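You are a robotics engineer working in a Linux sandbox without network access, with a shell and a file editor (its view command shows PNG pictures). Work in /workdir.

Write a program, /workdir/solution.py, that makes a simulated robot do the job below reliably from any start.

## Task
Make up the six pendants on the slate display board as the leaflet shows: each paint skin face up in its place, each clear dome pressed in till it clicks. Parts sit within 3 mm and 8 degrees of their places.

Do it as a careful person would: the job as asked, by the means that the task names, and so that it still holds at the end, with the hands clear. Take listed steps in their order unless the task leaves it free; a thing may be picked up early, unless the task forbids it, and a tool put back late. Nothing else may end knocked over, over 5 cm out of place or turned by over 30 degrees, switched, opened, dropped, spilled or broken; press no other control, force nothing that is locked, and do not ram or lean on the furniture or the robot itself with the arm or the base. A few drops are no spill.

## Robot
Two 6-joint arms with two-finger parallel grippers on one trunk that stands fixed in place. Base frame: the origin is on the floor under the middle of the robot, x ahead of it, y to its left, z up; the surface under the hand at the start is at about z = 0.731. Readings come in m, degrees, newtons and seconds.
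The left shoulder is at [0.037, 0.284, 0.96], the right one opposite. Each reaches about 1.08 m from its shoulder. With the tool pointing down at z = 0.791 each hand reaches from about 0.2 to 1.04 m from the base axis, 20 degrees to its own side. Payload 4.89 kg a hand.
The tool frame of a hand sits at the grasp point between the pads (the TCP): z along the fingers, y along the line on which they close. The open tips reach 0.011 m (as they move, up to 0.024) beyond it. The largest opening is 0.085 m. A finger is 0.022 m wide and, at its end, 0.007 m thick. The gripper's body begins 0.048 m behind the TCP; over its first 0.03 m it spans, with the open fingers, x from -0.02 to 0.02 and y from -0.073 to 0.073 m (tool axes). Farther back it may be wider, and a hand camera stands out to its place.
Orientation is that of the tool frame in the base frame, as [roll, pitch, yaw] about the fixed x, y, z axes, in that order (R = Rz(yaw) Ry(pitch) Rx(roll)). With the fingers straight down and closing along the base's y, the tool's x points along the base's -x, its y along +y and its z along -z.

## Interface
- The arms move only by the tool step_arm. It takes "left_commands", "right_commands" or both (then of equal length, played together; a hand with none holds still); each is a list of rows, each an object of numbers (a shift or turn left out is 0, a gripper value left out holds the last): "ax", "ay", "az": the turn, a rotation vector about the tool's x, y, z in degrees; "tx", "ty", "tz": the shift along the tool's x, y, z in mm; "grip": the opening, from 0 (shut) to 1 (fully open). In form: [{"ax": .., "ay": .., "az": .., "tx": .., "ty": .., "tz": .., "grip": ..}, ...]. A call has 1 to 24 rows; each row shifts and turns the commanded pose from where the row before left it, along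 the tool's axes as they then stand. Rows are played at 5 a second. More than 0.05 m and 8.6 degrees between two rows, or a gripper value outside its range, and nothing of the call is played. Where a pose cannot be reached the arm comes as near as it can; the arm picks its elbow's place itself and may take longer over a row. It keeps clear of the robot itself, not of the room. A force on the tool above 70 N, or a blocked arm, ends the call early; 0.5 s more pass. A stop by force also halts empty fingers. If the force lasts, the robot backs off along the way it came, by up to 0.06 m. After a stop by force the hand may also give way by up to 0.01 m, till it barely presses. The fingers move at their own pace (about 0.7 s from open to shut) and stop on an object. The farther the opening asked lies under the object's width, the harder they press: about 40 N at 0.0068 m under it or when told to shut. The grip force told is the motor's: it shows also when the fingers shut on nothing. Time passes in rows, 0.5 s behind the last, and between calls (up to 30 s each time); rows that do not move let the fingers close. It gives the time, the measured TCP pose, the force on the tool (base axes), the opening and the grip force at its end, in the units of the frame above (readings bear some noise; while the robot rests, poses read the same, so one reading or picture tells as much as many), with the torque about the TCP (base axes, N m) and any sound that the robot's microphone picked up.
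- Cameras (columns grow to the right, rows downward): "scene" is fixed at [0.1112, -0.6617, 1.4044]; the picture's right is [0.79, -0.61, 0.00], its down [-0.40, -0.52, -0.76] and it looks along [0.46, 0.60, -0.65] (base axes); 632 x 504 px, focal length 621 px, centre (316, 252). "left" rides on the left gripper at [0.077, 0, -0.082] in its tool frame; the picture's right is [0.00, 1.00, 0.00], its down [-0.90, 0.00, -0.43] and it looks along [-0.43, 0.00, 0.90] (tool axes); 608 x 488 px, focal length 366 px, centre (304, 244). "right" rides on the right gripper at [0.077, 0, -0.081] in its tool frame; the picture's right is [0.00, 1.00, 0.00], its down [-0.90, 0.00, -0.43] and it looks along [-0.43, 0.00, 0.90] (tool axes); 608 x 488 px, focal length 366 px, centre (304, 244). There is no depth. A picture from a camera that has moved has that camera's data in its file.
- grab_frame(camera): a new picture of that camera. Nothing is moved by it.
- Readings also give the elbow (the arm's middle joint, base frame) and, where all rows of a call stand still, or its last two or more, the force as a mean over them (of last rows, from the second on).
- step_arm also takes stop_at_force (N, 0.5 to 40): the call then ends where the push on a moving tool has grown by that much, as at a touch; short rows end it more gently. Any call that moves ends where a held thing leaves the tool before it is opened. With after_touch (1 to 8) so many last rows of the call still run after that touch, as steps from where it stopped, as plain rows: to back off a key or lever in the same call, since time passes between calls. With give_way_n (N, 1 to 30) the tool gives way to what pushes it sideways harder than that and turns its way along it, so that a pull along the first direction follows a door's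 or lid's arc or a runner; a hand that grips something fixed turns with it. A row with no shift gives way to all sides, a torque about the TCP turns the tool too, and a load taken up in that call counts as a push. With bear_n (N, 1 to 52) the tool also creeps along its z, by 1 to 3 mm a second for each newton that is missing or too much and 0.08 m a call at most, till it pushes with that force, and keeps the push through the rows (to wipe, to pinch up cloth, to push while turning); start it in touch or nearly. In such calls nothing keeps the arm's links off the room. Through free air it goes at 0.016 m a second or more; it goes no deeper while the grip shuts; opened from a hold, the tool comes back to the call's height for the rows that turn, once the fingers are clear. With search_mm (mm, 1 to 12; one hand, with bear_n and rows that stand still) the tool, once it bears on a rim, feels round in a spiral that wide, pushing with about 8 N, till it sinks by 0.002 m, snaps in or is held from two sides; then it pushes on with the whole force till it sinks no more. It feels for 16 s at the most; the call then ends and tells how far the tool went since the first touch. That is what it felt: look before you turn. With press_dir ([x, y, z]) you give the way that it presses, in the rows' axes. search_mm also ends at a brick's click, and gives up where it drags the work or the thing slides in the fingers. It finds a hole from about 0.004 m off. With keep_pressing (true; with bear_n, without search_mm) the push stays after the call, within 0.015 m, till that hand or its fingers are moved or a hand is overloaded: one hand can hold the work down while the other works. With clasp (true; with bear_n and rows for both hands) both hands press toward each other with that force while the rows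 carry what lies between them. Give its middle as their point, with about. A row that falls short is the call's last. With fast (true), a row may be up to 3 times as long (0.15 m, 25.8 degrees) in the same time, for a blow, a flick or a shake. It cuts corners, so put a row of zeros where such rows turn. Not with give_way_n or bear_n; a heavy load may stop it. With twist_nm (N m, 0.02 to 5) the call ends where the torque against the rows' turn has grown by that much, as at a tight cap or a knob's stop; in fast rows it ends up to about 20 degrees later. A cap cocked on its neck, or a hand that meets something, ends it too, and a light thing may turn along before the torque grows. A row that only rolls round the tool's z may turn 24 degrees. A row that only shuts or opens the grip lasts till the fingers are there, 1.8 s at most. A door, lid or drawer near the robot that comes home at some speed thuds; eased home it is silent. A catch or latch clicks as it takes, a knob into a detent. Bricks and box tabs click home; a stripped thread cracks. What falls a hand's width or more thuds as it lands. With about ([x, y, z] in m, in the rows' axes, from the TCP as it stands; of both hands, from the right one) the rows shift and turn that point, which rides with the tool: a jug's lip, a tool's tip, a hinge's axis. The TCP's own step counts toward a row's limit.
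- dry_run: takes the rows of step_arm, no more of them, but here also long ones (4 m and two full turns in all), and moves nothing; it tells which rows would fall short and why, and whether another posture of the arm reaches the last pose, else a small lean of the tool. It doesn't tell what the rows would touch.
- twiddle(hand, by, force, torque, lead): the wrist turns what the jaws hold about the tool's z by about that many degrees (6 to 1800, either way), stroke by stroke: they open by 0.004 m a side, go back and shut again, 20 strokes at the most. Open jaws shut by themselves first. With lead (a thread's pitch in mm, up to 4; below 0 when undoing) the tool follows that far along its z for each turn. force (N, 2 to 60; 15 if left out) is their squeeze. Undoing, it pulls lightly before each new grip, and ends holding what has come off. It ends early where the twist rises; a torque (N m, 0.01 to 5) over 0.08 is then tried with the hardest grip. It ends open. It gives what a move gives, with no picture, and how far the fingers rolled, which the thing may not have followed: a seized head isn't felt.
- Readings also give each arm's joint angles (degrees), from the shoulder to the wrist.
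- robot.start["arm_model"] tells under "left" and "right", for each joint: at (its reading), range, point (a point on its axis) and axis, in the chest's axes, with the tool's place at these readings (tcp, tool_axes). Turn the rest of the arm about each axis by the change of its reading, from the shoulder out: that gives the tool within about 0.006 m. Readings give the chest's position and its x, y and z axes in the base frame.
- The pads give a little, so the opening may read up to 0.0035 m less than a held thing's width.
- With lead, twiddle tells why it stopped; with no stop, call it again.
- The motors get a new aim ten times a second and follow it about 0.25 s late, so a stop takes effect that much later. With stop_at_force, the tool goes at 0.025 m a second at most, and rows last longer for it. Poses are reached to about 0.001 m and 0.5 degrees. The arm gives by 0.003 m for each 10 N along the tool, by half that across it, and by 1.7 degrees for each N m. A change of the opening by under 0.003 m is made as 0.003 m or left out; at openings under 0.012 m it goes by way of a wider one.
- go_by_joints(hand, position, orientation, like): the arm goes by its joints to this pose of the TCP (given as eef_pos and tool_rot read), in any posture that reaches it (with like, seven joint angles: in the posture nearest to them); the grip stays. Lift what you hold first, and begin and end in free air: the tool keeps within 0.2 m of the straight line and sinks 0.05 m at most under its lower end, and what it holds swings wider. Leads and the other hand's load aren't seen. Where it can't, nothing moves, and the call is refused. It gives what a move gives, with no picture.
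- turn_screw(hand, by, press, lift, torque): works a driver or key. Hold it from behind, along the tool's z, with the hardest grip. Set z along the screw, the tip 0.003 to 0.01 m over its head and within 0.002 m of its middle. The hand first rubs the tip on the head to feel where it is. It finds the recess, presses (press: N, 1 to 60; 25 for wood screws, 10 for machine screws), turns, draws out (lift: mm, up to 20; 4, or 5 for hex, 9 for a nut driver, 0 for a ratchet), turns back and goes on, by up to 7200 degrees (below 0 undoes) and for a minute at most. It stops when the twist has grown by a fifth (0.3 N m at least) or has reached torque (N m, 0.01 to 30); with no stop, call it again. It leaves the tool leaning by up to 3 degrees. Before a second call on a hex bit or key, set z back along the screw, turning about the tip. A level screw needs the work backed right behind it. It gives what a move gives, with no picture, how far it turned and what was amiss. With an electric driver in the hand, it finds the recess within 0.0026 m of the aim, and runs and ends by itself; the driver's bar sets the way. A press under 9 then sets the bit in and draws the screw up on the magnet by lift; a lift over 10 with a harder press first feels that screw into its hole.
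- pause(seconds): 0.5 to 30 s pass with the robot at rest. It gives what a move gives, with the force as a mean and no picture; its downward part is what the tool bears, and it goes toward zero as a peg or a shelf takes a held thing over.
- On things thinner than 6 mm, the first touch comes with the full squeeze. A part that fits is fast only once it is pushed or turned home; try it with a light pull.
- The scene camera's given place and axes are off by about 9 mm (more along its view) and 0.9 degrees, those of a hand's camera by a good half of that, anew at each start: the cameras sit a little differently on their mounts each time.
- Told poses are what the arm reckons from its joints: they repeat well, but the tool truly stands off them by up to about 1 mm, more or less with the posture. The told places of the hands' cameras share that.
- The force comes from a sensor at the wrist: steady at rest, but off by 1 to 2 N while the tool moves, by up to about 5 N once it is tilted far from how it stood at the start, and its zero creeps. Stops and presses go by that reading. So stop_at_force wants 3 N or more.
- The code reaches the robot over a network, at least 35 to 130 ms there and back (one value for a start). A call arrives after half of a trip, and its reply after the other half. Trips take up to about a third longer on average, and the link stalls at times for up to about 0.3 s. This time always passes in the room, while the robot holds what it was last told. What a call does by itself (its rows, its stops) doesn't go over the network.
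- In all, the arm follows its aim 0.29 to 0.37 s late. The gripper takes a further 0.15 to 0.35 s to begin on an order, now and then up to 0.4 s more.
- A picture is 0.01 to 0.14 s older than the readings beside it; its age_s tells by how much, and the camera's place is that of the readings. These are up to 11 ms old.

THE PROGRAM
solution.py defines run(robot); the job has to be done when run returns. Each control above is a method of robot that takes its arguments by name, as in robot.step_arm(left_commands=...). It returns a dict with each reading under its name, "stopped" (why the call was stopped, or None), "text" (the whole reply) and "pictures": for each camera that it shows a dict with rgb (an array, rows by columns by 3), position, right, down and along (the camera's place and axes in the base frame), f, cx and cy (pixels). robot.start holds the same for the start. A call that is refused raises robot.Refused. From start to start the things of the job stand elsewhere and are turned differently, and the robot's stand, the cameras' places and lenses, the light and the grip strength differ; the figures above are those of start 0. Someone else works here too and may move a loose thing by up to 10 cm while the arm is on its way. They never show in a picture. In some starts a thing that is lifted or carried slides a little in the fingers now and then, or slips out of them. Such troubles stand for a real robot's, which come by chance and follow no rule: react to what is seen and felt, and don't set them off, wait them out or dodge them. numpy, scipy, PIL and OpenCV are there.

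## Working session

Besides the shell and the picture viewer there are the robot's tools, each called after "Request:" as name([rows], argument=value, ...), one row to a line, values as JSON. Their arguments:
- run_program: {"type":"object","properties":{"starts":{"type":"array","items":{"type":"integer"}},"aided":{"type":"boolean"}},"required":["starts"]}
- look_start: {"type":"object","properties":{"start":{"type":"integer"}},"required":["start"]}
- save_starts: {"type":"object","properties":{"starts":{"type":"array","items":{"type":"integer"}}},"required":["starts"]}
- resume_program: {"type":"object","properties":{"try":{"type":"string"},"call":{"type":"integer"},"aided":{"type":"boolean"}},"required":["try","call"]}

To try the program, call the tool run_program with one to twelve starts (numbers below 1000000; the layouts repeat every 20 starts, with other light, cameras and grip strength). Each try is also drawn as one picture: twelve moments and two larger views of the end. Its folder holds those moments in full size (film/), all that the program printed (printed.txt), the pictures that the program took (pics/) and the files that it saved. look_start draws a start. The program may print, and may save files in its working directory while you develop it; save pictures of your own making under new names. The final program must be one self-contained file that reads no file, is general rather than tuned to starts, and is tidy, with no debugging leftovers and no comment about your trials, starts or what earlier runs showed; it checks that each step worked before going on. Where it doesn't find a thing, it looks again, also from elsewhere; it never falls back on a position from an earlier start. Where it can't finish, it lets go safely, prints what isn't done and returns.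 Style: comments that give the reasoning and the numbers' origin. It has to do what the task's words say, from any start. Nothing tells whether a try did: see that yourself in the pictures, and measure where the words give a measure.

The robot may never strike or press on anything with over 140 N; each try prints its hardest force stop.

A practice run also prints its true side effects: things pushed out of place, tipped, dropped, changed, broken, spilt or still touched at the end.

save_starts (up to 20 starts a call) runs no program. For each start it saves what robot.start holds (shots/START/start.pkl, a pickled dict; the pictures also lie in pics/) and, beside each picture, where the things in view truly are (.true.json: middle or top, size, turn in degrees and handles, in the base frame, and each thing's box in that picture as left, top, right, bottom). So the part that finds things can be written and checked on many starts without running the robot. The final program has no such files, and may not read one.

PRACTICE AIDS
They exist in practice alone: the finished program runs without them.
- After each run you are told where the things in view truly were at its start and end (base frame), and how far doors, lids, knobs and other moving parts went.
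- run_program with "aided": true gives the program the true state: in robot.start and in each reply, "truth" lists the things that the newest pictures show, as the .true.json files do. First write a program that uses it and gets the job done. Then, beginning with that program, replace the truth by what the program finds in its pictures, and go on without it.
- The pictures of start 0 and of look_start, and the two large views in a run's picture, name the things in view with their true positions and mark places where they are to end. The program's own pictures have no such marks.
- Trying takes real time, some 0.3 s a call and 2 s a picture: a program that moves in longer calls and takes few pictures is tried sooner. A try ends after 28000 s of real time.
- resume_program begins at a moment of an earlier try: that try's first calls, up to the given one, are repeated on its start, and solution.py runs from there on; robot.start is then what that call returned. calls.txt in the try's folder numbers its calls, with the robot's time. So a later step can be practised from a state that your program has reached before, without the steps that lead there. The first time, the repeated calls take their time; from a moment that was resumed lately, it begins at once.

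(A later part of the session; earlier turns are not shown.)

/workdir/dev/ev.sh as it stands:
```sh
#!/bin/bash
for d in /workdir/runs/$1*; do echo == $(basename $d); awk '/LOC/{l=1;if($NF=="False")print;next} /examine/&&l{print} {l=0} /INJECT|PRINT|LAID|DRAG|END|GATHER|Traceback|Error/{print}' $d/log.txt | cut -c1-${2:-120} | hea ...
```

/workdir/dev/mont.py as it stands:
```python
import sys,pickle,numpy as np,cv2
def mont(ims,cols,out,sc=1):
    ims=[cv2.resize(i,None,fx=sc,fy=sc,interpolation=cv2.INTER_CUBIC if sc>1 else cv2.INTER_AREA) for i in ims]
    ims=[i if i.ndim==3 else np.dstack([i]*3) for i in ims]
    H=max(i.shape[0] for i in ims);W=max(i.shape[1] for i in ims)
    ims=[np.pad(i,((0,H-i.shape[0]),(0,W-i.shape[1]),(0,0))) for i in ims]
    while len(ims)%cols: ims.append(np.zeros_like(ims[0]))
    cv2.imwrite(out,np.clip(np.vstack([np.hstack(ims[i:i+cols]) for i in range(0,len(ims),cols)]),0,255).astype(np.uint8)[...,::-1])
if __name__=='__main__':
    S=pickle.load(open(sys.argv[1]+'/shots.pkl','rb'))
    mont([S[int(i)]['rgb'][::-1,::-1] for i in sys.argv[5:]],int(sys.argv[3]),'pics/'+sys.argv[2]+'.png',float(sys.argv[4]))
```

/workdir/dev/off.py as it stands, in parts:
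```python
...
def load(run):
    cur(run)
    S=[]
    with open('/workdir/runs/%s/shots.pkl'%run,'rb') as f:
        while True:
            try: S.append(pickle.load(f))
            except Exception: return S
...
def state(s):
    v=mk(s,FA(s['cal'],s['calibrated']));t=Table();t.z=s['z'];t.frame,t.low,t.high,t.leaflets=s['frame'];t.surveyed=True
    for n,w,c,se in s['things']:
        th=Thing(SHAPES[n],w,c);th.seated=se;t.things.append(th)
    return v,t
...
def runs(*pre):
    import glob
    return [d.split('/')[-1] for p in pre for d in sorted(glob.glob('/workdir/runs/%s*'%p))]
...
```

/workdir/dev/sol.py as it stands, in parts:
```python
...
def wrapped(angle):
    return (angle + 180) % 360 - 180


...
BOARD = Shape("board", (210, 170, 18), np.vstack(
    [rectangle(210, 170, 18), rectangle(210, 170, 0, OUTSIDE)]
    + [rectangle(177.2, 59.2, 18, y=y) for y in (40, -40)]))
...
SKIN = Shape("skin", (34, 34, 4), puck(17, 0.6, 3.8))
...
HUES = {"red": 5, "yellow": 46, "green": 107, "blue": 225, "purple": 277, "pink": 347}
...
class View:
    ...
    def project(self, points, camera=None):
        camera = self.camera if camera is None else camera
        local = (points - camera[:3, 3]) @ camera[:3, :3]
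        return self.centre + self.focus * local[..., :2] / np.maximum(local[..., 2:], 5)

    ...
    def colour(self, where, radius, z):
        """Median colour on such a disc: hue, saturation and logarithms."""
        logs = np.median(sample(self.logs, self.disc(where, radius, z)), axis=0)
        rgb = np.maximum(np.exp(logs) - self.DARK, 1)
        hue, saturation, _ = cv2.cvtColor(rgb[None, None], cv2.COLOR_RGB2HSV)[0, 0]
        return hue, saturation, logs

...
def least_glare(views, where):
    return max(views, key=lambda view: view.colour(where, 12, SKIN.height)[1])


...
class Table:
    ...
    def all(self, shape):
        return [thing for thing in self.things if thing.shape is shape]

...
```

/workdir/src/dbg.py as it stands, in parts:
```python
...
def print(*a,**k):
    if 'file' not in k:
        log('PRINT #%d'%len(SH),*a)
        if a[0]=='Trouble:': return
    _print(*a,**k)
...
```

Request:
run_program(starts=[260,261,262,263,264,267,270,273,275,277,278,279], aided=true)

```text
start 260: the program ran to its end; ended at 1297 s after 712 calls; force stops 0; side effects: none; picture: runs/031_start260/film.png
truly, at the start (base frame, m): slate display board middle [0.547, 0.093, 0.744], turned 170.0 degrees; display strip middle [0.352, 0.114, 0.742], turned -104.0 degrees; display strip middle [0.578, 0.477, 0.742], turned -60.0 degrees; pendant bezel middle [0.455, 0.362, 0.741], turned 140.0 degrees; red paint skin disc middle [0.626, -0.104, 0.756], turned -90.0 degrees; pendant bezel middle [0.318, 0.487, 0.741], turned -79.0 degrees; yellow paint skin disc middle [0.627, -0.228, 0.756], turned -90.0 degrees; pendant bezel middle [0.353, 0.299, 0.741], turned -165.0 degrees; green paint skin disc middle [0.564, -0.104, 0.756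], turned -90.0 degrees; pendant bezel middle [0.559, 0.329, 0.741], turned -169.0 degrees; blue paint skin disc middle [0.565, -0.228, 0.756], turned -90.0 degrees; pendant bezel middle [0.761, 0.391, 0.741], turned -27.0 degrees; purple paint skin disc middle [0.564, -0.166, 0.756], turned -90.0 degrees; pendant bezel middle [0.455, 0.446, 0.741], turned -44.0 degrees; pink paint skin disc middle [0.626, -0.166, 0.756], turned -90.0 degrees; clear dome middle [0.469, -0.328, 0.743], turned -82.0 degrees
truly, at the end (base frame, m): slate display board middle [0.547, 0.093, 0.744], turned 170.0 degrees; display strip middle [0.555, 0.131, 0.755], turned -10.0 degrees; display strip middle [0.541, 0.053, 0.755], turned -10.0 degrees; pendant bezel middle [0.555, 0.132, 0.764], turned -11.0 degrees; red paint skin disc middle [0.498, 0.137, 0.763], turned -6.0 degrees; pendant bezel middle [0.598, 0.045, 0.764], turned -9.0 degrees; yellow paint skin disc middle [0.554, 0.126, 0.763], turned -9.0 degrees; pendant bezel middle [0.484, 0.064, 0.764], turned -10.0 degrees; green paint skin disc middle [0.611, 0.117, 0.763], turned -9.0 degrees; pendant bezel middle [0.498, 0.142, 0.764], turned -7.0 degrees; blue paint skin disc middle [0.484, 0.058, 0.763], turned -9.0 degrees; pendant bezel middle [0.612, 0.122, 0.764], turned -8.0 degrees; purple paint skin disc middle [0.54, 0.049, 0.763], turned -10.0 degrees; pendant bezel middle [0.541, 0.054, 0.764], turned -10.0 degrees; pink paint skin disc middle [0.597, 0.04, 0.763], turned -8.0 degrees; clear dome middle [0.484, 0.059, 0.773], turned 83.0 degrees
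Not done: yellow skin, green skin, blue skin, purple skin

start 261: the program ran to its end; ended at 1253 s after 650 calls; force stops 0; side effects: none; picture: runs/031_start261/film.png
truly, at the start (base frame, m): slate display board middle [0.503, 0.082, 0.745], turned 98.0 degrees; display strip middle [0.297, 0.064, 0.743], turned -93.0 degrees; display strip middle [0.531, 0.325, 0.743], turned -87.0 degrees; pendant bezel middle [0.268, 0.233, 0.741], turned -43.0 degrees; red paint skin disc middle [0.568, -0.128, 0.757], turned -95.0 degrees; pendant bezel middle [0.443, 0.265, 0.741], turned 76.0 degrees; yellow paint skin disc middle [0.558, -0.251, 0.757], turned -95.0 degrees; pendant bezel middle [0.35, 0.217, 0.741], turned 58.0 degrees; green paint skin disc middle [0.506, -0.123, 0.757], turned -95.0 degrees; pendant bezel middle [0.447, 0.44, 0.741], turned 90.0 degrees; blue paint skin disc middle [0.497, -0.246, 0.757], turned -95.0 degrees; pendant bezel middle [0.297, 0.344, 0.741], turned -45.0 degrees; purple paint skin disc middle [0.501, -0.185, 0.757], turned -95.0 degrees; pendant bezel middle [0.66, 0.279, 0.741], turned 14.0 degrees; pink paint skin disc middle [0.563, -0.189, 0.757], turned -95.0 degrees; clear dome middle [0.362, 0.041, 0.743], turned -108.0 degrees
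truly, at the end (base frame, m): slate display board middle [0.503, 0.082, 0.745], turned 98.0 degrees; display strip middle [0.464, 0.077, 0.756], turned -82.0 degrees; display strip middle [0.543, 0.086, 0.756], turned -82.0 degrees; pendant bezel middle [0.458, 0.134, 0.764], turned -81.0 degrees; red paint skin disc middle [0.531, 0.143, 0.764], turned -83.0 degrees; pendant bezel middle [0.536, 0.144, 0.764], turned -82.0 degrees; yellow paint skin disc middle [0.541, 0.086, 0.764], turned -80.0 degrees; pendant bezel middle [0.545, 0.087, 0.764], turned -81.0 degrees; green paint skin disc middle [0.547, 0.028, 0.764], turned -85.0 degrees; pendant bezel middle [0.473, 0.019, 0.764], turned -80.0 degrees; blue paint skin disc middle [0.452, 0.133, 0.764], turned -78.0 degrees; pendant bezel middle [0.466, 0.077, 0.764], turned -83.0 degrees; purple paint skin disc middle [0.461, 0.076, 0.764], turned -86.0 degrees; pendant bezel middle [0.553, 0.028, 0.764], turned -82.0 degrees; pink paint skin disc middle [0.467, 0.018, 0.764], turned -85.0 degrees; clear dome middle [0.531, 0.143, 0.773], turned -100.0 degrees
Not done: yellow skin, green skin, purple skin

start 262: the program ran to its end; ended at 1369 s after 704 calls; force stops 0; side effects: none; picture: runs/031_start262/film.png
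truly, at the start (base frame, m): slate display board middle [0.765, 0.171, 0.75], turned 103.0 degrees; display strip middle [0.604, 0.177, 0.748], turned 84.0 degrees; display strip middle [0.803, 0.557, 0.748], turned -90.0 degrees; pendant bezel middle [0.522, 0.33, 0.746], turned -10.0 degrees; red paint skin disc middle [0.804, -0.06, 0.762], turned -89.0 degrees; pendant bezel middle [0.646, 0.568, 0.746], turned -45.0 degrees; yellow paint skin disc middle [0.807, -0.184, 0.762], turned -89.0 degrees; pendant bezel middle [0.852, 0.376, 0.746], turned 123.0 degrees; green paint skin disc middle [0.742, -0.061, 0.762], turned -89.0 degrees; pendant bezel middle [0.709, 0.482, 0.746], turned -155.0 degrees; blue paint skin disc middle [0.745, -0.185, 0.762], turned -89.0 degrees; pendant bezel middle [0.757, 0.343, 0.746], turned -170.0 degrees; purple paint skin disc middle [0.744, -0.123, 0.762], turned -89.0 degrees; pendant bezel middle [0.57, 0.485, 0.746], turned -44.0 degrees; pink paint skin disc middle [0.806, -0.122, 0.762], turned -89.0 degrees; clear dome middle [0.639, -0.134, 0.754], turned -35.0 degrees
truly, at the end (base frame, m): slate display board middle [0.765, 0.171, 0.75], turned 103.0 degrees; display strip middle [0.805, 0.179, 0.761], turned -77.0 degrees; display strip middle [0.726, 0.161, 0.761], turned -77.0 degrees; pendant bezel middle [0.819, 0.123, 0.769], turned -76.0 degrees; red paint skin disc middle [0.788, 0.234, 0.769], turned -77.0 degrees; pendant bezel middle [0.74, 0.104, 0.769], turned -75.0 degrees; yellow paint skin disc middle [0.802, 0.178, 0.769], turned -64.0 degrees; pendant bezel middle [0.807, 0.179, 0.769], turned -77.0 degrees; green paint skin disc middle [0.814, 0.122, 0.769], turned -75.0 degrees;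 pendant bezel middle [0.714, 0.217, 0.769], turned -77.0 degrees; blue paint skin disc middle [0.709, 0.215, 0.769], turned -70.0 degrees; pendant bezel middle [0.793, 0.236, 0.769], turned -77.0 degrees; purple paint skin disc middle [0.723, 0.16, 0.769], turned -74.0 degrees; pendant bezel middle [0.727, 0.161, 0.769], turned -77.0 degrees; pink paint skin disc middle [0.736, 0.102, 0.769], turned -75.0 degrees; clear dome middle [0.815, 0.122, 0.778], turned -22.0 degrees
Not done: yellow skin, green skin, blue skin, purple skin, pink skin

start 263: the program ran to its end; ended at 1248 s after 673 calls; force stops 0; side effects: none; picture: runs/031_start263/film.png
truly, at the start (base frame, m): slate display board middle [0.607, 0.098, 0.735], turned -82.0 degrees; display strip middle [0.449, 0.127, 0.733], turned -100.0 degrees; display strip middle [0.763, 0.366, 0.733], turned -77.0 degrees; pendant bezel middle [0.475, 0.26, 0.731], turned -87.0 degrees; red paint skin disc middle [0.645, -0.097, 0.747], turned -105.0 degrees; pendant bezel middle [0.605, 0.473, 0.731], turned 160.0 degrees; yellow paint skin disc middle [0.613, -0.216, 0.747], turned -105.0 degrees; pendant bezel middle [0.605, 0.408, 0.731], turned -101.0 degrees; green paint skin disc middle [0.585, -0.08, 0.747], turned -105.0 degrees; pendant bezel middle [0.408, 0.352, 0.731], turned 39.0 degrees; blue paint skin disc middle [0.553, -0.2, 0.747], turned -105.0 degrees; pendant bezel middle [0.62, 0.271, 0.731], turned -140.0 degrees; purple paint skin disc middle [0.569, -0.14, 0.747], turned -105.0 degrees; pendant bezel middle [0.476, 0.517, 0.731], turned 175.0 degrees; pink paint skin disc middle [0.629, -0.156, 0.747], turned -105.0 degrees; clear dome middle [0.389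, -0.132, 0.739], turned 63.0 degrees
truly, at the end (base frame, m): slate display board middle [0.607, 0.098, 0.735], turned -82.0 degrees; display strip middle [0.647, 0.102, 0.746], turned -82.0 degrees; display strip middle [0.568, 0.092, 0.746], turned -82.0 degrees; pendant bezel middle [0.649, 0.102, 0.754], turned -82.0 degrees; red paint skin disc middle [0.636, 0.158, 0.754], turned -82.0 degrees; pendant bezel middle [0.57, 0.091, 0.754], turned -82.0 degrees; yellow paint skin disc middle [0.644, 0.101, 0.754], turned -82.0 degrees; pendant bezel middle [0.656, 0.045, 0.754], turned -81.0 degrees; green paint skin disc middle [0.651, 0.044, 0.754], turned -84.0 degrees; pendant bezel middle [0.562, 0.149, 0.754], turned -82.0 degrees; blue paint skin disc middle [0.557, 0.148, 0.754], turned -85.0 degrees; pendant bezel middle [0.641, 0.159, 0.754], turned -82.0 degrees; purple paint skin disc middle [0.565, 0.091, 0.754], turned -85.0 degrees; pendant bezel middle [0.578, 0.034, 0.754], turned -84.0 degrees; pink paint skin disc middle [0.573, 0.033, 0.754], turned -85.0 degrees; clear dome middle [0.644, 0.102, 0.763], turned 71.0 degrees
Not done: yellow skin, green skin, blue skin, purple skin, pink skin

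start 264: the program ran to its end; ended at 1169 s after 650 calls; force stops 0; side effects: none; picture: runs/031_start264/film.png
truly, at the start (base frame, m): slate display board middle [0.559, 0.261, 0.748], turned 13.0 degrees; display strip middle [0.376, 0.442, 0.746], turned -78.0 degrees; display strip middle [0.562, 0.545, 0.746], turned -69.0 degrees; pendant bezel middle [0.482, 0.467, 0.744], turned -43.0 degrees; red paint skin disc middle [0.628, 0.115, 0.76], turned -81.0 degrees; pendant bezel middle [0.513, 0.391, 0.744], turned 87.0 degrees; yellow paint skin disc middle [0.647, -0.007, 0.76], turned -81.0 degrees; pendant bezel middle [0.315, 0.609, 0.744], turned 158.0 degrees; green paint skin disc middle [0.567, 0.106, 0.76], turned -81.0 degrees; pendant bezel middle [0.443, 0.575, 0.744], turned -134.0 degrees; blue paint skin disc middle [0.586, -0.017, 0.76], turned -81.0 degrees; pendant bezel middle [0.325, 0.754, 0.744], turned -50.0 degrees; purple paint skin disc middle [0.576, 0.045, 0.76], turned -81.0 degrees; pendant bezel middle [0.277, 0.45, 0.744], turned -94.0 degrees; pink paint skin disc middle [0.638, 0.054, 0.76], turned -81.0 degrees; clear dome middle [0.668, -0.115, 0.746], turned -62.0 degrees
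truly, at the end (base frame, m): slate display board middle [0.559, 0.261, 0.748], turned 13.0 degrees; display strip middle [0.569, 0.222, 0.759], turned -167.0 degrees; display strip middle [0.551, 0.3, 0.759], turned -167.0 degrees; pendant bezel middle [0.57, 0.22, 0.767], turned -168.0 degrees; red paint skin disc middle [0.625, 0.239, 0.767], turned -167.0 degrees; pendant bezel middle [0.626, 0.234, 0.767], turned -167.0 degrees; yellow paint skin disc middle [0.568, 0.226, 0.767], turned -165.0 degrees; pendant bezel middle [0.552, 0.299, 0.767], turned -167.0 degrees; green paint skin disc middle [0.512, 0.213, 0.767], turned -169.0 degrees; pendant bezel middle [0.609, 0.311, 0.767], turned -167.0 degrees; blue paint skin disc middle [0.608, 0.316, 0.767], turned -168.0 degrees; pendant bezel middle [0.496, 0.286, 0.767], turned -167.0 degrees; purple paint skin disc middle [0.55, 0.304, 0.767], turned -166.0 degrees; pendant bezel middle [0.513, 0.208, 0.767], turned -168.0 degrees; pink paint skin disc middle [0.495, 0.29, 0.767], turned -167.0 degrees; clear dome middle [0.608, 0.316, 0.776], turned -50.0 degrees
Not done: yellow skin, green skin, purple skin

start 267: the program ran to its end; ended at 1139 s after 642 calls; force stops 0; side effects: none; picture: runs/031_start267/film.png
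truly, at the start (base frame, m): slate display board middle [0.593, 0.204, 0.737], turned -81.0 degrees; display strip middle [0.399, 0.221, 0.735], turned 91.0 degrees; display strip middle [0.455, 0.594, 0.735], turned -83.0 degrees; pendant bezel middle [0.653, 0.399, 0.734], turned -35.0 degrees; red paint skin disc middle [0.687, 0.031, 0.749], turned -92.0 degrees; pendant bezel middle [0.704, 0.541, 0.734], turned 174.0 degrees; yellow paint skin disc middle [0.683, -0.093, 0.749], turned -92.0 degrees; pendant bezel middle [0.552, 0.406, 0.734], turned -139.0 degrees; green paint skin disc middle [0.625, 0.033, 0.749], turned -92.0 degrees; pendant bezel middle [0.331, 0.377, 0.734], turned 36.0 degrees; blue paint skin disc middle [0.621, -0.091, 0.749], turned -92.0 degrees; pendant bezel middle [0.397, 0.461, 0.734], turned 135.0 degrees; purple paint skin disc middle [0.623, -0.029, 0.749], turned -92.0 degrees; pendant bezel middle [0.474, 0.391, 0.734], turned -91.0 degrees; pink paint skin disc middle [0.685, -0.031, 0.749], turned -92.0 degrees; clear dome middle [0.47, -0.183, 0.735], turned -119.0 degrees
truly, at the end (base frame, m): slate display board middle [0.593, 0.204, 0.737], turned -81.0 degrees; display strip middle [0.634, 0.211, 0.748], turned -81.0 degrees; display strip middle [0.555, 0.198, 0.748], turned -81.0 degrees; pendant bezel middle [0.625, 0.269, 0.757], turned -81.0 degrees; red paint skin disc middle [0.621, 0.267, 0.756], turned -79.0 degrees; pendant bezel middle [0.565, 0.142, 0.757], turned -81.0 degrees; yellow paint skin disc middle [0.629, 0.21, 0.756], turned -85.0 degrees; pendant bezel middle [0.634, 0.211, 0.757], turned -82.0 degrees; green paint skin disc middle [0.64, 0.154, 0.756], turned -79.0 degrees;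 pendant bezel middle [0.547, 0.256, 0.757], turned -80.0 degrees; blue paint skin disc middle [0.542, 0.256, 0.756], turned -80.0 degrees; pendant bezel middle [0.556, 0.199, 0.757], turned -81.0 degrees; purple paint skin disc middle [0.551, 0.198, 0.756], turned -76.0 degrees; pendant bezel middle [0.644, 0.154, 0.757], turned -81.0 degrees; pink paint skin disc middle [0.56, 0.141, 0.756], turned -82.0 degrees; clear dome middle [0.542, 0.255, 0.766], turned -111.0 degrees
Not done: yellow skin, green skin, purple skin, pink skin

start 270: the program ran to its end; ended at 1191 s after 637 calls; force stops 0; side effects: none; picture: runs/031_start270/film.png
truly, at the start (base frame, m): slate display board middle [0.529, 0.125, 0.741], turned 5.0 degrees; display strip middle [0.348, 0.097, 0.739], turned 77.0 degrees; display strip middle [0.574, 0.558, 0.739], turned -121.0 degrees; pendant bezel middle [0.293, 0.335, 0.738], turned 128.0 degrees; red paint skin disc middle [0.578, -0.033, 0.753], turned -88.0 degrees; pendant bezel middle [0.445, 0.437, 0.738], turned 95.0 degrees; yellow paint skin disc middle [0.583, -0.157, 0.753], turned -88.0 degrees; pendant bezel middle [0.347, 0.482, 0.738], turned 126.0 degrees; green paint skin disc middle [0.516, -0.036, 0.753], turned -88.0 degrees; pendant bezel middle [0.436, 0.252, 0.738], turned -80.0 degrees; blue paint skin disc middle [0.521, -0.16, 0.753], turned -88.0 degrees; pendant bezel middle [0.387, 0.566, 0.738], turned -61.0 degrees; purple paint skin disc middle [0.518, -0.098, 0.753], turned -88.0 degrees; pendant bezel middle [0.524, 0.272, 0.738], turned 64.0 degrees; pink paint skin disc middle [0.58, -0.095, 0.753], turned -88.0 degrees; clear dome middle [0.393, -0.274, 0.739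], turned 127.0 degrees
truly, at the end (base frame, m): slate display board middle [0.529, 0.125, 0.741], turned 5.0 degrees; display strip middle [0.533, 0.084, 0.752], turned -175.0 degrees; display strip middle [0.526, 0.165, 0.752], turned -175.0 degrees; pendant bezel middle [0.475, 0.078, 0.761], turned -176.0 degrees; red paint skin disc middle [0.591, 0.094, 0.76], turned -172.0 degrees; pendant bezel middle [0.583, 0.169, 0.761], turned -176.0 degrees; yellow paint skin disc middle [0.534, 0.087, 0.76], turned -175.0 degrees; pendant bezel middle [0.526, 0.165, 0.761], turned -174.0 degrees; green paint skin disc middle [0.475, 0.084, 0.76], turned -175.0 degrees; pendant bezel middle [0.534, 0.082, 0.761], turned -175.0 degrees; blue paint skin disc middle [0.583, 0.174, 0.76], turned -173.0 degrees; pendant bezel middle [0.468, 0.159, 0.761], turned -175.0 degrees; purple paint skin disc middle [0.525, 0.17, 0.76], turned -172.0 degrees; pendant bezel middle [0.592, 0.089, 0.761], turned -175.0 degrees; pink paint skin disc middle [0.468, 0.165, 0.76], turned -174.0 degrees; clear dome middle [0.468, 0.164, 0.77], turned 133.0 degrees
Not done: yellow skin, green skin, purple skin

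start 273: the program ran to its end; ended at 1263 s after 711 calls; force stops 0; side effects: none; picture: runs/031_start273/film.png
truly, at the start (base frame, m): slate display board middle [0.59, 0.206, 0.748], turned 78.0 degrees; display strip middle [0.448, 0.218, 0.746], turned -100.0 degrees; display strip middle [0.769, 0.562, 0.746], turned 77.0 degrees; pendant bezel middle [0.524, 0.658, 0.745], turned -146.0 degrees; red paint skin disc middle [0.665, -0.054, 0.76], turned -100.0 degrees; pendant bezel middle [0.581, 0.363, 0.745], turned -20.0 degrees; yellow paint skin disc middle [0.642, -0.176, 0.76], turned -100.0 degrees; pendant bezel middle [0.449, 0.404, 0.745], turned -167.0 degrees; green paint skin disc middle [0.604, -0.043, 0.76], turned -100.0 degrees; pendant bezel middle [0.671, 0.615, 0.745], turned 133.0 degrees; blue paint skin disc middle [0.581, -0.165, 0.76], turned -100.0 degrees; pendant bezel middle [0.761, 0.346, 0.745], turned -142.0 degrees; purple paint skin disc middle [0.592, -0.104, 0.76], turned -100.0 degrees; pendant bezel middle [0.493, 0.514, 0.745], turned -103.0 degrees; pink paint skin disc middle [0.653, -0.115, 0.76], turned -100.0 degrees; clear dome middle [0.324, 0.06, 0.747], turned -128.0 degrees
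truly, at the end (base frame, m): slate display board middle [0.59, 0.206, 0.748], turned 78.0 degrees; display strip middle [0.63, 0.198, 0.759], turned -102.0 degrees; display strip middle [0.552, 0.215, 0.759], turned -102.0 degrees; pendant bezel middle [0.541, 0.158, 0.768], turned -102.0 degrees; red paint skin disc middle [0.639, 0.256, 0.767], turned -101.0 degrees; pendant bezel middle [0.644, 0.255, 0.768], turned -101.0 degrees; yellow paint skin disc middle [0.627, 0.199, 0.767], turned -104.0 degrees; pendant bezel middle [0.619, 0.142, 0.768], turned -103.0 degrees; green paint skin disc middle [0.614, 0.143, 0.767], turned -104.0 degrees; pendant bezel middle [0.553, 0.215, 0.768], turned -102.0 degrees; blue paint skin disc middle [0.561, 0.274, 0.767], turned -102.0 degrees; pendant bezel middle [0.631, 0.198, 0.768], turned -101.0 degrees; purple paint skin disc middle [0.548, 0.216, 0.767], turned -99.0 degrees; pendant bezel middle [0.565, 0.272, 0.768], turned -102.0 degrees; pink paint skin disc middle [0.535, 0.159, 0.767], turned -102.0 degrees; clear dome middle [0.548, 0.216, 0.777], turned -140.0 degrees
Not done: yellow skin, green skin, purple skin, pink skin

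start 275: the program ran to its end; ended at 1266 s after 696 calls; force stops 0; side effects: none; picture: runs/031_start275/film.png
truly, at the start (base frame, m): slate display board middle [0.788, 0.165, 0.736], turned -95.0 degrees; display strip middle [0.629, 0.139, 0.734], turned -81.0 degrees; display strip middle [0.911, 0.408, 0.734], turned -104.0 degrees; pendant bezel middle [0.602, 0.281, 0.733], turned -110.0 degrees; red paint skin disc middle [0.857, -0.048, 0.748], turned -65.0 degrees; pendant bezel middle [0.716, 0.473, 0.733], turned 93.0 degrees; yellow paint skin disc middle [0.911, -0.16, 0.748], turned -65.0 degrees; pendant bezel middle [0.698, 0.556, 0.733], turned 51.0 degrees; green paint skin disc middle [0.801, -0.074, 0.748], turned -65.0 degrees; pendant bezel middle [0.792, 0.539, 0.733], turned -174.0 degrees; blue paint skin disc middle [0.855, -0.186, 0.748], turned -65.0 degrees; pendant bezel middle [0.689, 0.37, 0.733], turned -148.0 degrees; purple paint skin disc middle [0.828, -0.13, 0.748], turned -65.0 degrees; pendant bezel middle [0.792, 0.349, 0.733], turned 20.0 degrees; pink paint skin disc middle [0.884, -0.104, 0.748], turned -65.0 degrees; clear dome middle [0.546, -0.254, 0.734], turned -105.0 degrees
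truly, at the end (base frame, m): slate display board middle [0.788, 0.165, 0.736], turned -95.0 degrees; display strip middle [0.828, 0.161, 0.747], turned -95.0 degrees; display strip middle [0.749, 0.168, 0.747], turned -95.0 degrees; pendant bezel middle [0.83, 0.161, 0.756], turned -95.0 degrees; red paint skin disc middle [0.83, 0.22, 0.755], turned -96.0 degrees; pendant bezel middle [0.755, 0.226, 0.756], turned -96.0 degrees; yellow paint skin disc middle [0.824, 0.161, 0.755], turned -93.0 degrees; pendant bezel middle [0.745, 0.11, 0.756], turned -96.0 degrees; green paint skin disc middle [0.82, 0.103, 0.755], turned -98.0 degrees; pendant bezel middle [0.749, 0.168, 0.756], turned -95.0 degrees; blue paint skin disc middle [0.749, 0.226, 0.755], turned -94.0 degrees; pendant bezel middle [0.825, 0.103, 0.756], turned -95.0 degrees; purple paint skin disc middle [0.744, 0.168, 0.755], turned -97.0 degrees; pendant bezel middle [0.835, 0.219, 0.756], turned -96.0 degrees; pink paint skin disc middle [0.74, 0.111, 0.755], turned -95.0 degrees; clear dome middle [0.74, 0.111, 0.765], turned -111.0 degrees
Not done: yellow skin, green skin, blue skin, purple skin, pink skin

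start 277: the program ran to its end; ended at 1193 s after 675 calls; force stops 0; side effects: none; picture: runs/031_start277/film.png
truly, at the start (base frame, m): slate display board middle [0.534, 0.226, 0.737], turned -87.0 degrees; display strip middle [0.364, 0.238, 0.735], turned -87.0 degrees; display strip middle [0.721, 0.539, 0.735], turned -150.0 degrees; pendant bezel middle [0.519, 0.615, 0.734], turned -131.0 degrees; red paint skin disc middle [0.619, -0.013, 0.749], turned -87.0 degrees; pendant bezel middle [0.336, 0.588, 0.734], turned -51.0 degrees; yellow paint skin disc middle [0.626, -0.137, 0.749], turned -87.0 degrees; pendant bezel middle [0.317, 0.403, 0.734], turned 75.0 degrees; green paint skin disc middle [0.557, -0.017, 0.749], turned -87.0 degrees; pendant bezel middle [0.501, 0.452, 0.734], turned -61.0 degrees; blue paint skin disc middle [0.564, -0.141, 0.749], turned -87.0 degrees; pendant bezel middle [0.411, 0.404, 0.734], turned -90.0 degrees; purple paint skin disc middle [0.561, -0.079, 0.749], turned -87.0 degrees; pendant bezel middle [0.601, 0.412, 0.734], turned -91.0 degrees; pink paint skin disc middle [0.623, -0.075, 0.749], turned -87.0 degrees; clear dome middle [0.377, -0.029, 0.742], turned 97.0 degrees
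truly, at the end (base frame, m): slate display board middle [0.534, 0.226, 0.737], turned -87.0 degrees; display strip middle [0.575, 0.228, 0.748], turned -87.0 degrees; display strip middle [0.495, 0.223, 0.748], turned -87.0 degrees; pendant bezel middle [0.497, 0.223, 0.757], turned -87.0 degrees; red paint skin disc middle [0.568, 0.285, 0.756], turned -89.0 degrees; pendant bezel middle [0.5, 0.165, 0.757], turned -86.0 degrees; yellow paint skin disc middle [0.571, 0.227, 0.756], turned -89.0 degrees; pendant bezel middle [0.492, 0.281, 0.757], turned -85.0 degrees; green paint skin disc middle [0.575, 0.169, 0.756], turned -89.0 degrees; pendant bezel middle [0.576, 0.227, 0.757], turned -86.0 degrees; blue paint skin disc middle [0.487, 0.281, 0.756], turned -87.0 degrees; pendant bezel middle [0.58, 0.17, 0.757], turned -86.0 degrees; purple paint skin disc middle [0.492, 0.222, 0.756], turned -88.0 degrees; pendant bezel middle [0.573, 0.286, 0.757], turned -86.0 degrees; pink paint skin disc middle [0.495, 0.165, 0.756], turned -87.0 degrees; clear dome middle [0.492, 0.223, 0.766], turned 100.0 degrees
Not done: yellow skin, green skin, purple skin

start 278: the program ran to its end; ended at 1206 s after 686 calls; force stops 0; side effects: none; picture: runs/031_start278/film.png
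truly, at the start (base frame, m): slate display board middle [0.73, 0.24, 0.741], turned 134.0 degrees; display strip middle [0.556, 0.194, 0.739], turned -60.0 degrees; display strip middle [0.6, 0.644, 0.739], turned 42.0 degrees; pendant bezel middle [0.501, 0.472, 0.737], turned 130.0 degrees; red paint skin disc middle [0.864, 0.116, 0.753], turned -49.0 degrees; pendant bezel middle [0.448, 0.32, 0.737], turned 16.0 degrees; yellow paint skin disc middle [0.946, 0.022, 0.753], turned -49.0 degrees; pendant bezel middle [0.678, 0.426, 0.737], turned 72.0 degrees; green paint skin disc middle [0.817, 0.075, 0.753], turned -49.0 degrees; pendant bezel middle [0.401, 0.465, 0.737], turned -77.0 degrees; blue paint skin disc middle [0.899, -0.018, 0.753], turned -49.0 degrees; pendant bezel middle [0.538, 0.391, 0.737], turned 133.0 degrees; purple paint skin disc middle [0.858, 0.028, 0.753], turned -49.0 degrees; pendant bezel middle [0.319, 0.492, 0.737], turned -57.0 degrees; pink paint skin disc middle [0.905, 0.069, 0.753], turned -49.0 degrees; clear dome middle [0.685, -0.158, 0.739], turned 66.0 degrees
truly, at the end (base frame, m): slate display board middle [0.73, 0.24, 0.741], turned 134.0 degrees; display strip middle [0.76, 0.268, 0.752], turned -46.0 degrees; display strip middle [0.702, 0.213, 0.752], turned -46.0 degrees; pendant bezel middle [0.663, 0.256, 0.76], turned -47.0 degrees; red paint skin disc middle [0.717, 0.307, 0.76], turned -49.0 degrees; pendant bezel middle [0.801, 0.227, 0.76], turned -46.0 degrees; yellow paint skin disc middle [0.757, 0.266, 0.76], turned -49.0 degrees; pendant bezel middle [0.721, 0.31, 0.76], turned -45.0 degrees; green paint skin disc middle [0.797, 0.224, 0.76], turned -49.0 degrees; pendant bezel middle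 [0.703, 0.214, 0.76], turned -46.0 degrees; blue paint skin disc middle [0.66, 0.253, 0.76], turned -47.0 degrees; pendant bezel middle [0.761, 0.269, 0.76], turned -48.0 degrees; purple paint skin disc middle [0.7, 0.21, 0.76], turned -48.0 degrees; pendant bezel middle [0.743, 0.172, 0.76], turned -48.0 degrees; pink paint skin disc middle [0.739, 0.168, 0.76], turned -44.0 degrees; clear dome middle [0.659, 0.253, 0.769], turned 80.0 degrees
Not done: yellow skin, green skin, purple skin, pink skin

start 279: the program ran to its end; ended at 1291 s after 680 calls; force stops 0; side effects: none; picture: runs/031_start279/film.png
truly, at the start (base frame, m): slate display board middle [0.515, 0.029, 0.753], turned -88.0 degrees; display strip middle [0.326, 0.025, 0.751], turned -100.0 degrees; display strip middle [0.585, 0.39, 0.751], turned 76.0 degrees; pendant bezel middle [0.453, 0.438, 0.75], turned 97.0 degrees; red paint skin disc middle [0.541, -0.147, 0.765], turned -89.0 degrees; pendant bezel middle [0.341, 0.272, 0.75], turned -27.0 degrees; yellow paint skin disc middle [0.544, -0.271, 0.765], turned -89.0 degrees; pendant bezel middle [0.448, 0.197, 0.75], turned 72.0 degrees; green paint skin disc middle [0.479, -0.149, 0.765], turned -89.0 degrees; pendant bezel middle [0.235, 0.135, 0.75], turned 123.0 degrees; blue paint skin disc middle [0.482, -0.273, 0.765], turned -89.0 degrees; pendant bezel middle [0.376, 0.361, 0.75], turned -137.0 degrees; purple paint skin disc middle [0.481, -0.211, 0.765], turned -89.0 degrees; pendant bezel middle [0.525, 0.226, 0.75], turned -150.0 degrees; pink paint skin disc middle [0.543, -0.209, 0.765], turned -89.0 degrees; clear dome middle [0.625, -0.293, 0.751], turned -60.0 degrees
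truly, at the end (base frame, m): slate display board middle [0.515, 0.029, 0.753], turned -88.0 degrees; display strip middle [0.556, 0.03, 0.764], turned -88.0 degrees; display strip middle [0.476, 0.028, 0.764], turned -88.0 degrees; pendant bezel middle [0.479, -0.029, 0.773], turned -88.0 degrees; red paint skin disc middle [0.55, 0.088, 0.772], turned -87.0 degrees; pendant bezel middle [0.477, 0.029, 0.773], turned -88.0 degrees; yellow paint skin disc middle [0.553, 0.029, 0.772], turned -88.0 degrees; pendant bezel middle [0.555, 0.088, 0.773], turned -87.0 degrees; green paint skin disc middle [0.555, -0.028, 0.772], turned -89.0 degrees; pendant bezel middle [0.56, -0.028, 0.773], turned -90.0 degrees; blue paint skin disc middle [0.47, 0.087, 0.772], turned -89.0 degrees; pendant bezel middle [0.475, 0.087, 0.773], turned -89.0 degrees; purple paint skin disc middle [0.471, 0.029, 0.772], turned -89.0 degrees; pendant bezel middle [0.557, 0.03, 0.773], turned -88.0 degrees; pink paint skin disc middle [0.475, -0.029, 0.772], turned -84.0 degrees; clear dome middle [0.474, -0.029, 0.782], turned -58.0 degrees
Not done: yellow skin, green skin, purple skin
```

```bash
cd /workdir/dev; ./ev.sh 031 110 12 | grep -v END; cat > t80.py <<'E'
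from off import *
ims=[];R=[];out=[]
for r in runs('031'):
    S=load(r);out.append((r,S[-2:]));V=[state(s)[0] for s in S[-2:]];t=state(S[-1])[1];del S
    sk={th.colour:th for th in t.all(SKIN) if th.seated}
    R.append([least_glare(V,sk[c].pose).colour(sk[c].pose,12,4)[:2] for c in HUES])
    for v in V:
        c=v.project(t.all(BOARD)[0].middle).astype(int);ims.append(v.rgb[max(0,c[1]-150):c[1]+150,c[0]-150:c[0]+150])
pickle.dump(out,open('ends.pkl','wb'))
R=np.array(R);R[...,0]=wrapped(R[...,0]-list(HUES.values()));print(R.min(0).T,R.max(0).T)
mont(ims[:8],4,'/workdir/pics/a.png',1.2)
E
python t80.py
```

```text
== 031_start260
 369.4 PRINT #47 Trouble: the part is not under the fingers
 377.8 LOC2 bezel 47 48 458 365 140 None 45 False
 387.2 PRINT #50 Trouble: the part is no longer where it was seen
 541.1 PRINT #71 Trouble: the part does not sit in its seat
 551.3 examine #73 (482.1 61.1 759.7 y-1.6 t5.7) level False TRUE d(-0.7 -0.1) foot758 y-2 t6
 588.3 lay_down LAID (375.1 12.6 735.2 y0.0 t0.0)
1296.5 PRINT #174 Not done: yellow skin, green skin, blue skin, purple skin
== 031_start261
 368.8 PRINT #47 Trouble: the part is not under the fingers
 379.7 LOC2 bezel 47 48 661 274 13 None 45 False
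 388.6 PRINT #50 Trouble: the part is no longer where it was seen
1252.7 PRINT #159 Not done: yellow skin, green skin, purple skin
== 031_start262
 437.3 PRINT #62 Trouble: the part has slipped out
 451.3 examine #64 (705.2 486.6 740.0 y-153.0 t0.0) level True TRUE d(-1.6 0.3) foot741 y-153 t0
 620.3 PRINT #88 Trouble: the part has slipped out
 630.8 examine #90 (803.7 -59.2 759.0 y-89.2 t0.0) level True TRUE d(-0.3 0.8) foot760 y-91 t0
 916.4 examine #132 (528.8 49.5 748.7 y134.8 t12.4) level False 
 956.2 lay_down LAID (650.1 79.9 740.0 y120.0 t0.0)
1255.5 examine #162 (510.2 -144.6 748.9 y90.0 t12.3) level False 
1279.0 PRINT #164 Trouble: the fingers did not close on the part
1369.2 PRINT #172 Not done: yellow skin, green skin, blue skin, purple skin, pink skin
== 031_start263
 909.9 examine #132 (330.8 -87.4 731.8 y90.0 t12.6) level False 
 946.9 lay_down LAID (400.3 37.7 725.4 y90.0 t0.0)
1015.2 PRINT #144 Trouble: the part is not under the fingers
1035.9 examine #145 (435.5 -228.1 730.4 y0.1 t13.2) level False 
1072.8 lay_down LAID (486.0 22.6 725.4 y-0.0 t0.0)
1247.3 PRINT #166 Not done: yellow skin, green skin, blue skin, purple skin, pink skin
== 031_start264
 685.9 gather GATHERED
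 940.5 gather GATHERED
1168.9 PRINT #155 Not done: yellow skin, green skin, purple skin
== 031_start267
 783.2 examine #122 (480.8 88.3 732.7 y-135.3 t13.1) level False 
 817.4 lay_down LAID (451.6 143.4 727.3 y-150.0 t0.0)
1138.9 PRINT #158 Not done: yellow skin, green skin, purple skin, pink skin
== 031_start270
 375.3 PRINT #52 Trouble: the arm fell short of its goal
 804.2 PRINT #120 Trouble: the part has slipped out
 906.1 gather GATHERED
1191.2 PRINT #154 Not done: yellow skin, green skin, purple skin
== 031_start273
 652.3 PRINT #104 Trouble: the part has slipped out
 660.3 examine #106 (555.2 191.0 772.0 y-122.7 t19.5) level False TRUE d(-0.8 0.0) foot764 y-125 t20
 703.8 PRINT #108 Trouble: the fingers did not close on the part
 713.0 examine #110 (553.1 190.7 771.7 y-124.2 t19.7) level False TRUE d(-0.9 0.7) foot764 y-127 t19
 749.7 lay_down LAID (486.8 347.5 739.4 y-120.0 t0.0)
 922.8 examine #141 (506.7 42.3 745.7 y-179.9 t14.4) level False 
 956.8 lay_down LAID (609.4 42.2 739.4 y180.0 t0.0)
1041.5 lay_down LAID (524.0 57.2 739.4 y0.0 t0.0)
1263.1 PRINT #177 Not done: yellow skin, green skin, purple skin, pink skin
== 031_start275
 328.2 PRINT #47 Trouble: the part is not under the fingers
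 334.1 LOC2 bezel 47 48 687 376 -149 None 45 False
 343.2 PRINT #50 Trouble: the part is no longer where it was seen
 694.1 gather GATHERED
 862.0 PRINT #127 Trouble: the part has slipped out
 877.7 examine #129 (729.4 45.1 727.4 y-88.0 t0.0) level True TRUE d(1.4 1.1) foot727 y-87 t0
1248.7 gather GATHERED
1265.9 PRINT #167 Not done: yellow skin, green skin, blue skin, purple skin, pink skin
== 031_start277
 257.0 PRINT #30 Trouble: the part does not sit in its seat
 842.5 examine #131 (486.9 70.4 732.9 y-180.0 t19.5) level False 
 879.1 lay_down LAID (323.0 340.2 728.2 y-120.0 t0.0)
1192.8 PRINT #167 Not done: yellow skin, green skin, purple skin
== 031_start278
 373.5 PRINT #55 Trouble: the part has slipped out
 381.2 examine #57 (430.7 306.1 731.4 y-4.7 t0.0) level True TRUE d(-0.0 -0.1) foot732 y-4 t0
 836.0 examine #127 (614.4 18.5 737.9 y-90.2 t10.7) level False 
 870.5 lay_down LAID (620.6 79.9 731.4 y-90.0 t0.0)
1206.2 PRINT #163 Not done: yellow skin, green skin, purple skin, pink skin
== 031_start279
 258.5 PRINT #34 Trouble: the part has slipped out
 263.3 examine #35 (466.2 -17.4 761.9 y-86.0 t0.2) level True TRUE d(0.2 -0.4) foot762 y-86 t0
 472.5 PRINT #68 Trouble: the part has slipped out
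 490.5 examine #70 (371.4 370.9 743.9 y-143.3 t0.0) level True TRUE d(0.3 0.1) foot744 y-143 t0
 596.6 PRINT #87 Trouble: the part has slipped out
 604.9 examine #89 (449.4 199.5 743.9 y-1.1 t0.0) level True TRUE d(0.5 -0.7) foot744 y-1 t0
 955.2 examine #143 (279.6 -170.4 749.2 y-90.1 t15.0) level False 
 992.0 lay_down LAID (379.9 -13.0 743.9 y-90.0 t0.0)
1290.9 PRINT #175 Not done: yellow skin, green skin, purple skin
[[  3.61  -1.46  -6.15  -3.69 -38.86   2.51]
 [  0.39   0.48   0.24   0.17   0.09   0.23]] [[ 6.46  3.9   3.29 -0.27  0.3  10.17]
 [ 0.45  0.53  0.34  0.33  0.24  0.29]]
```

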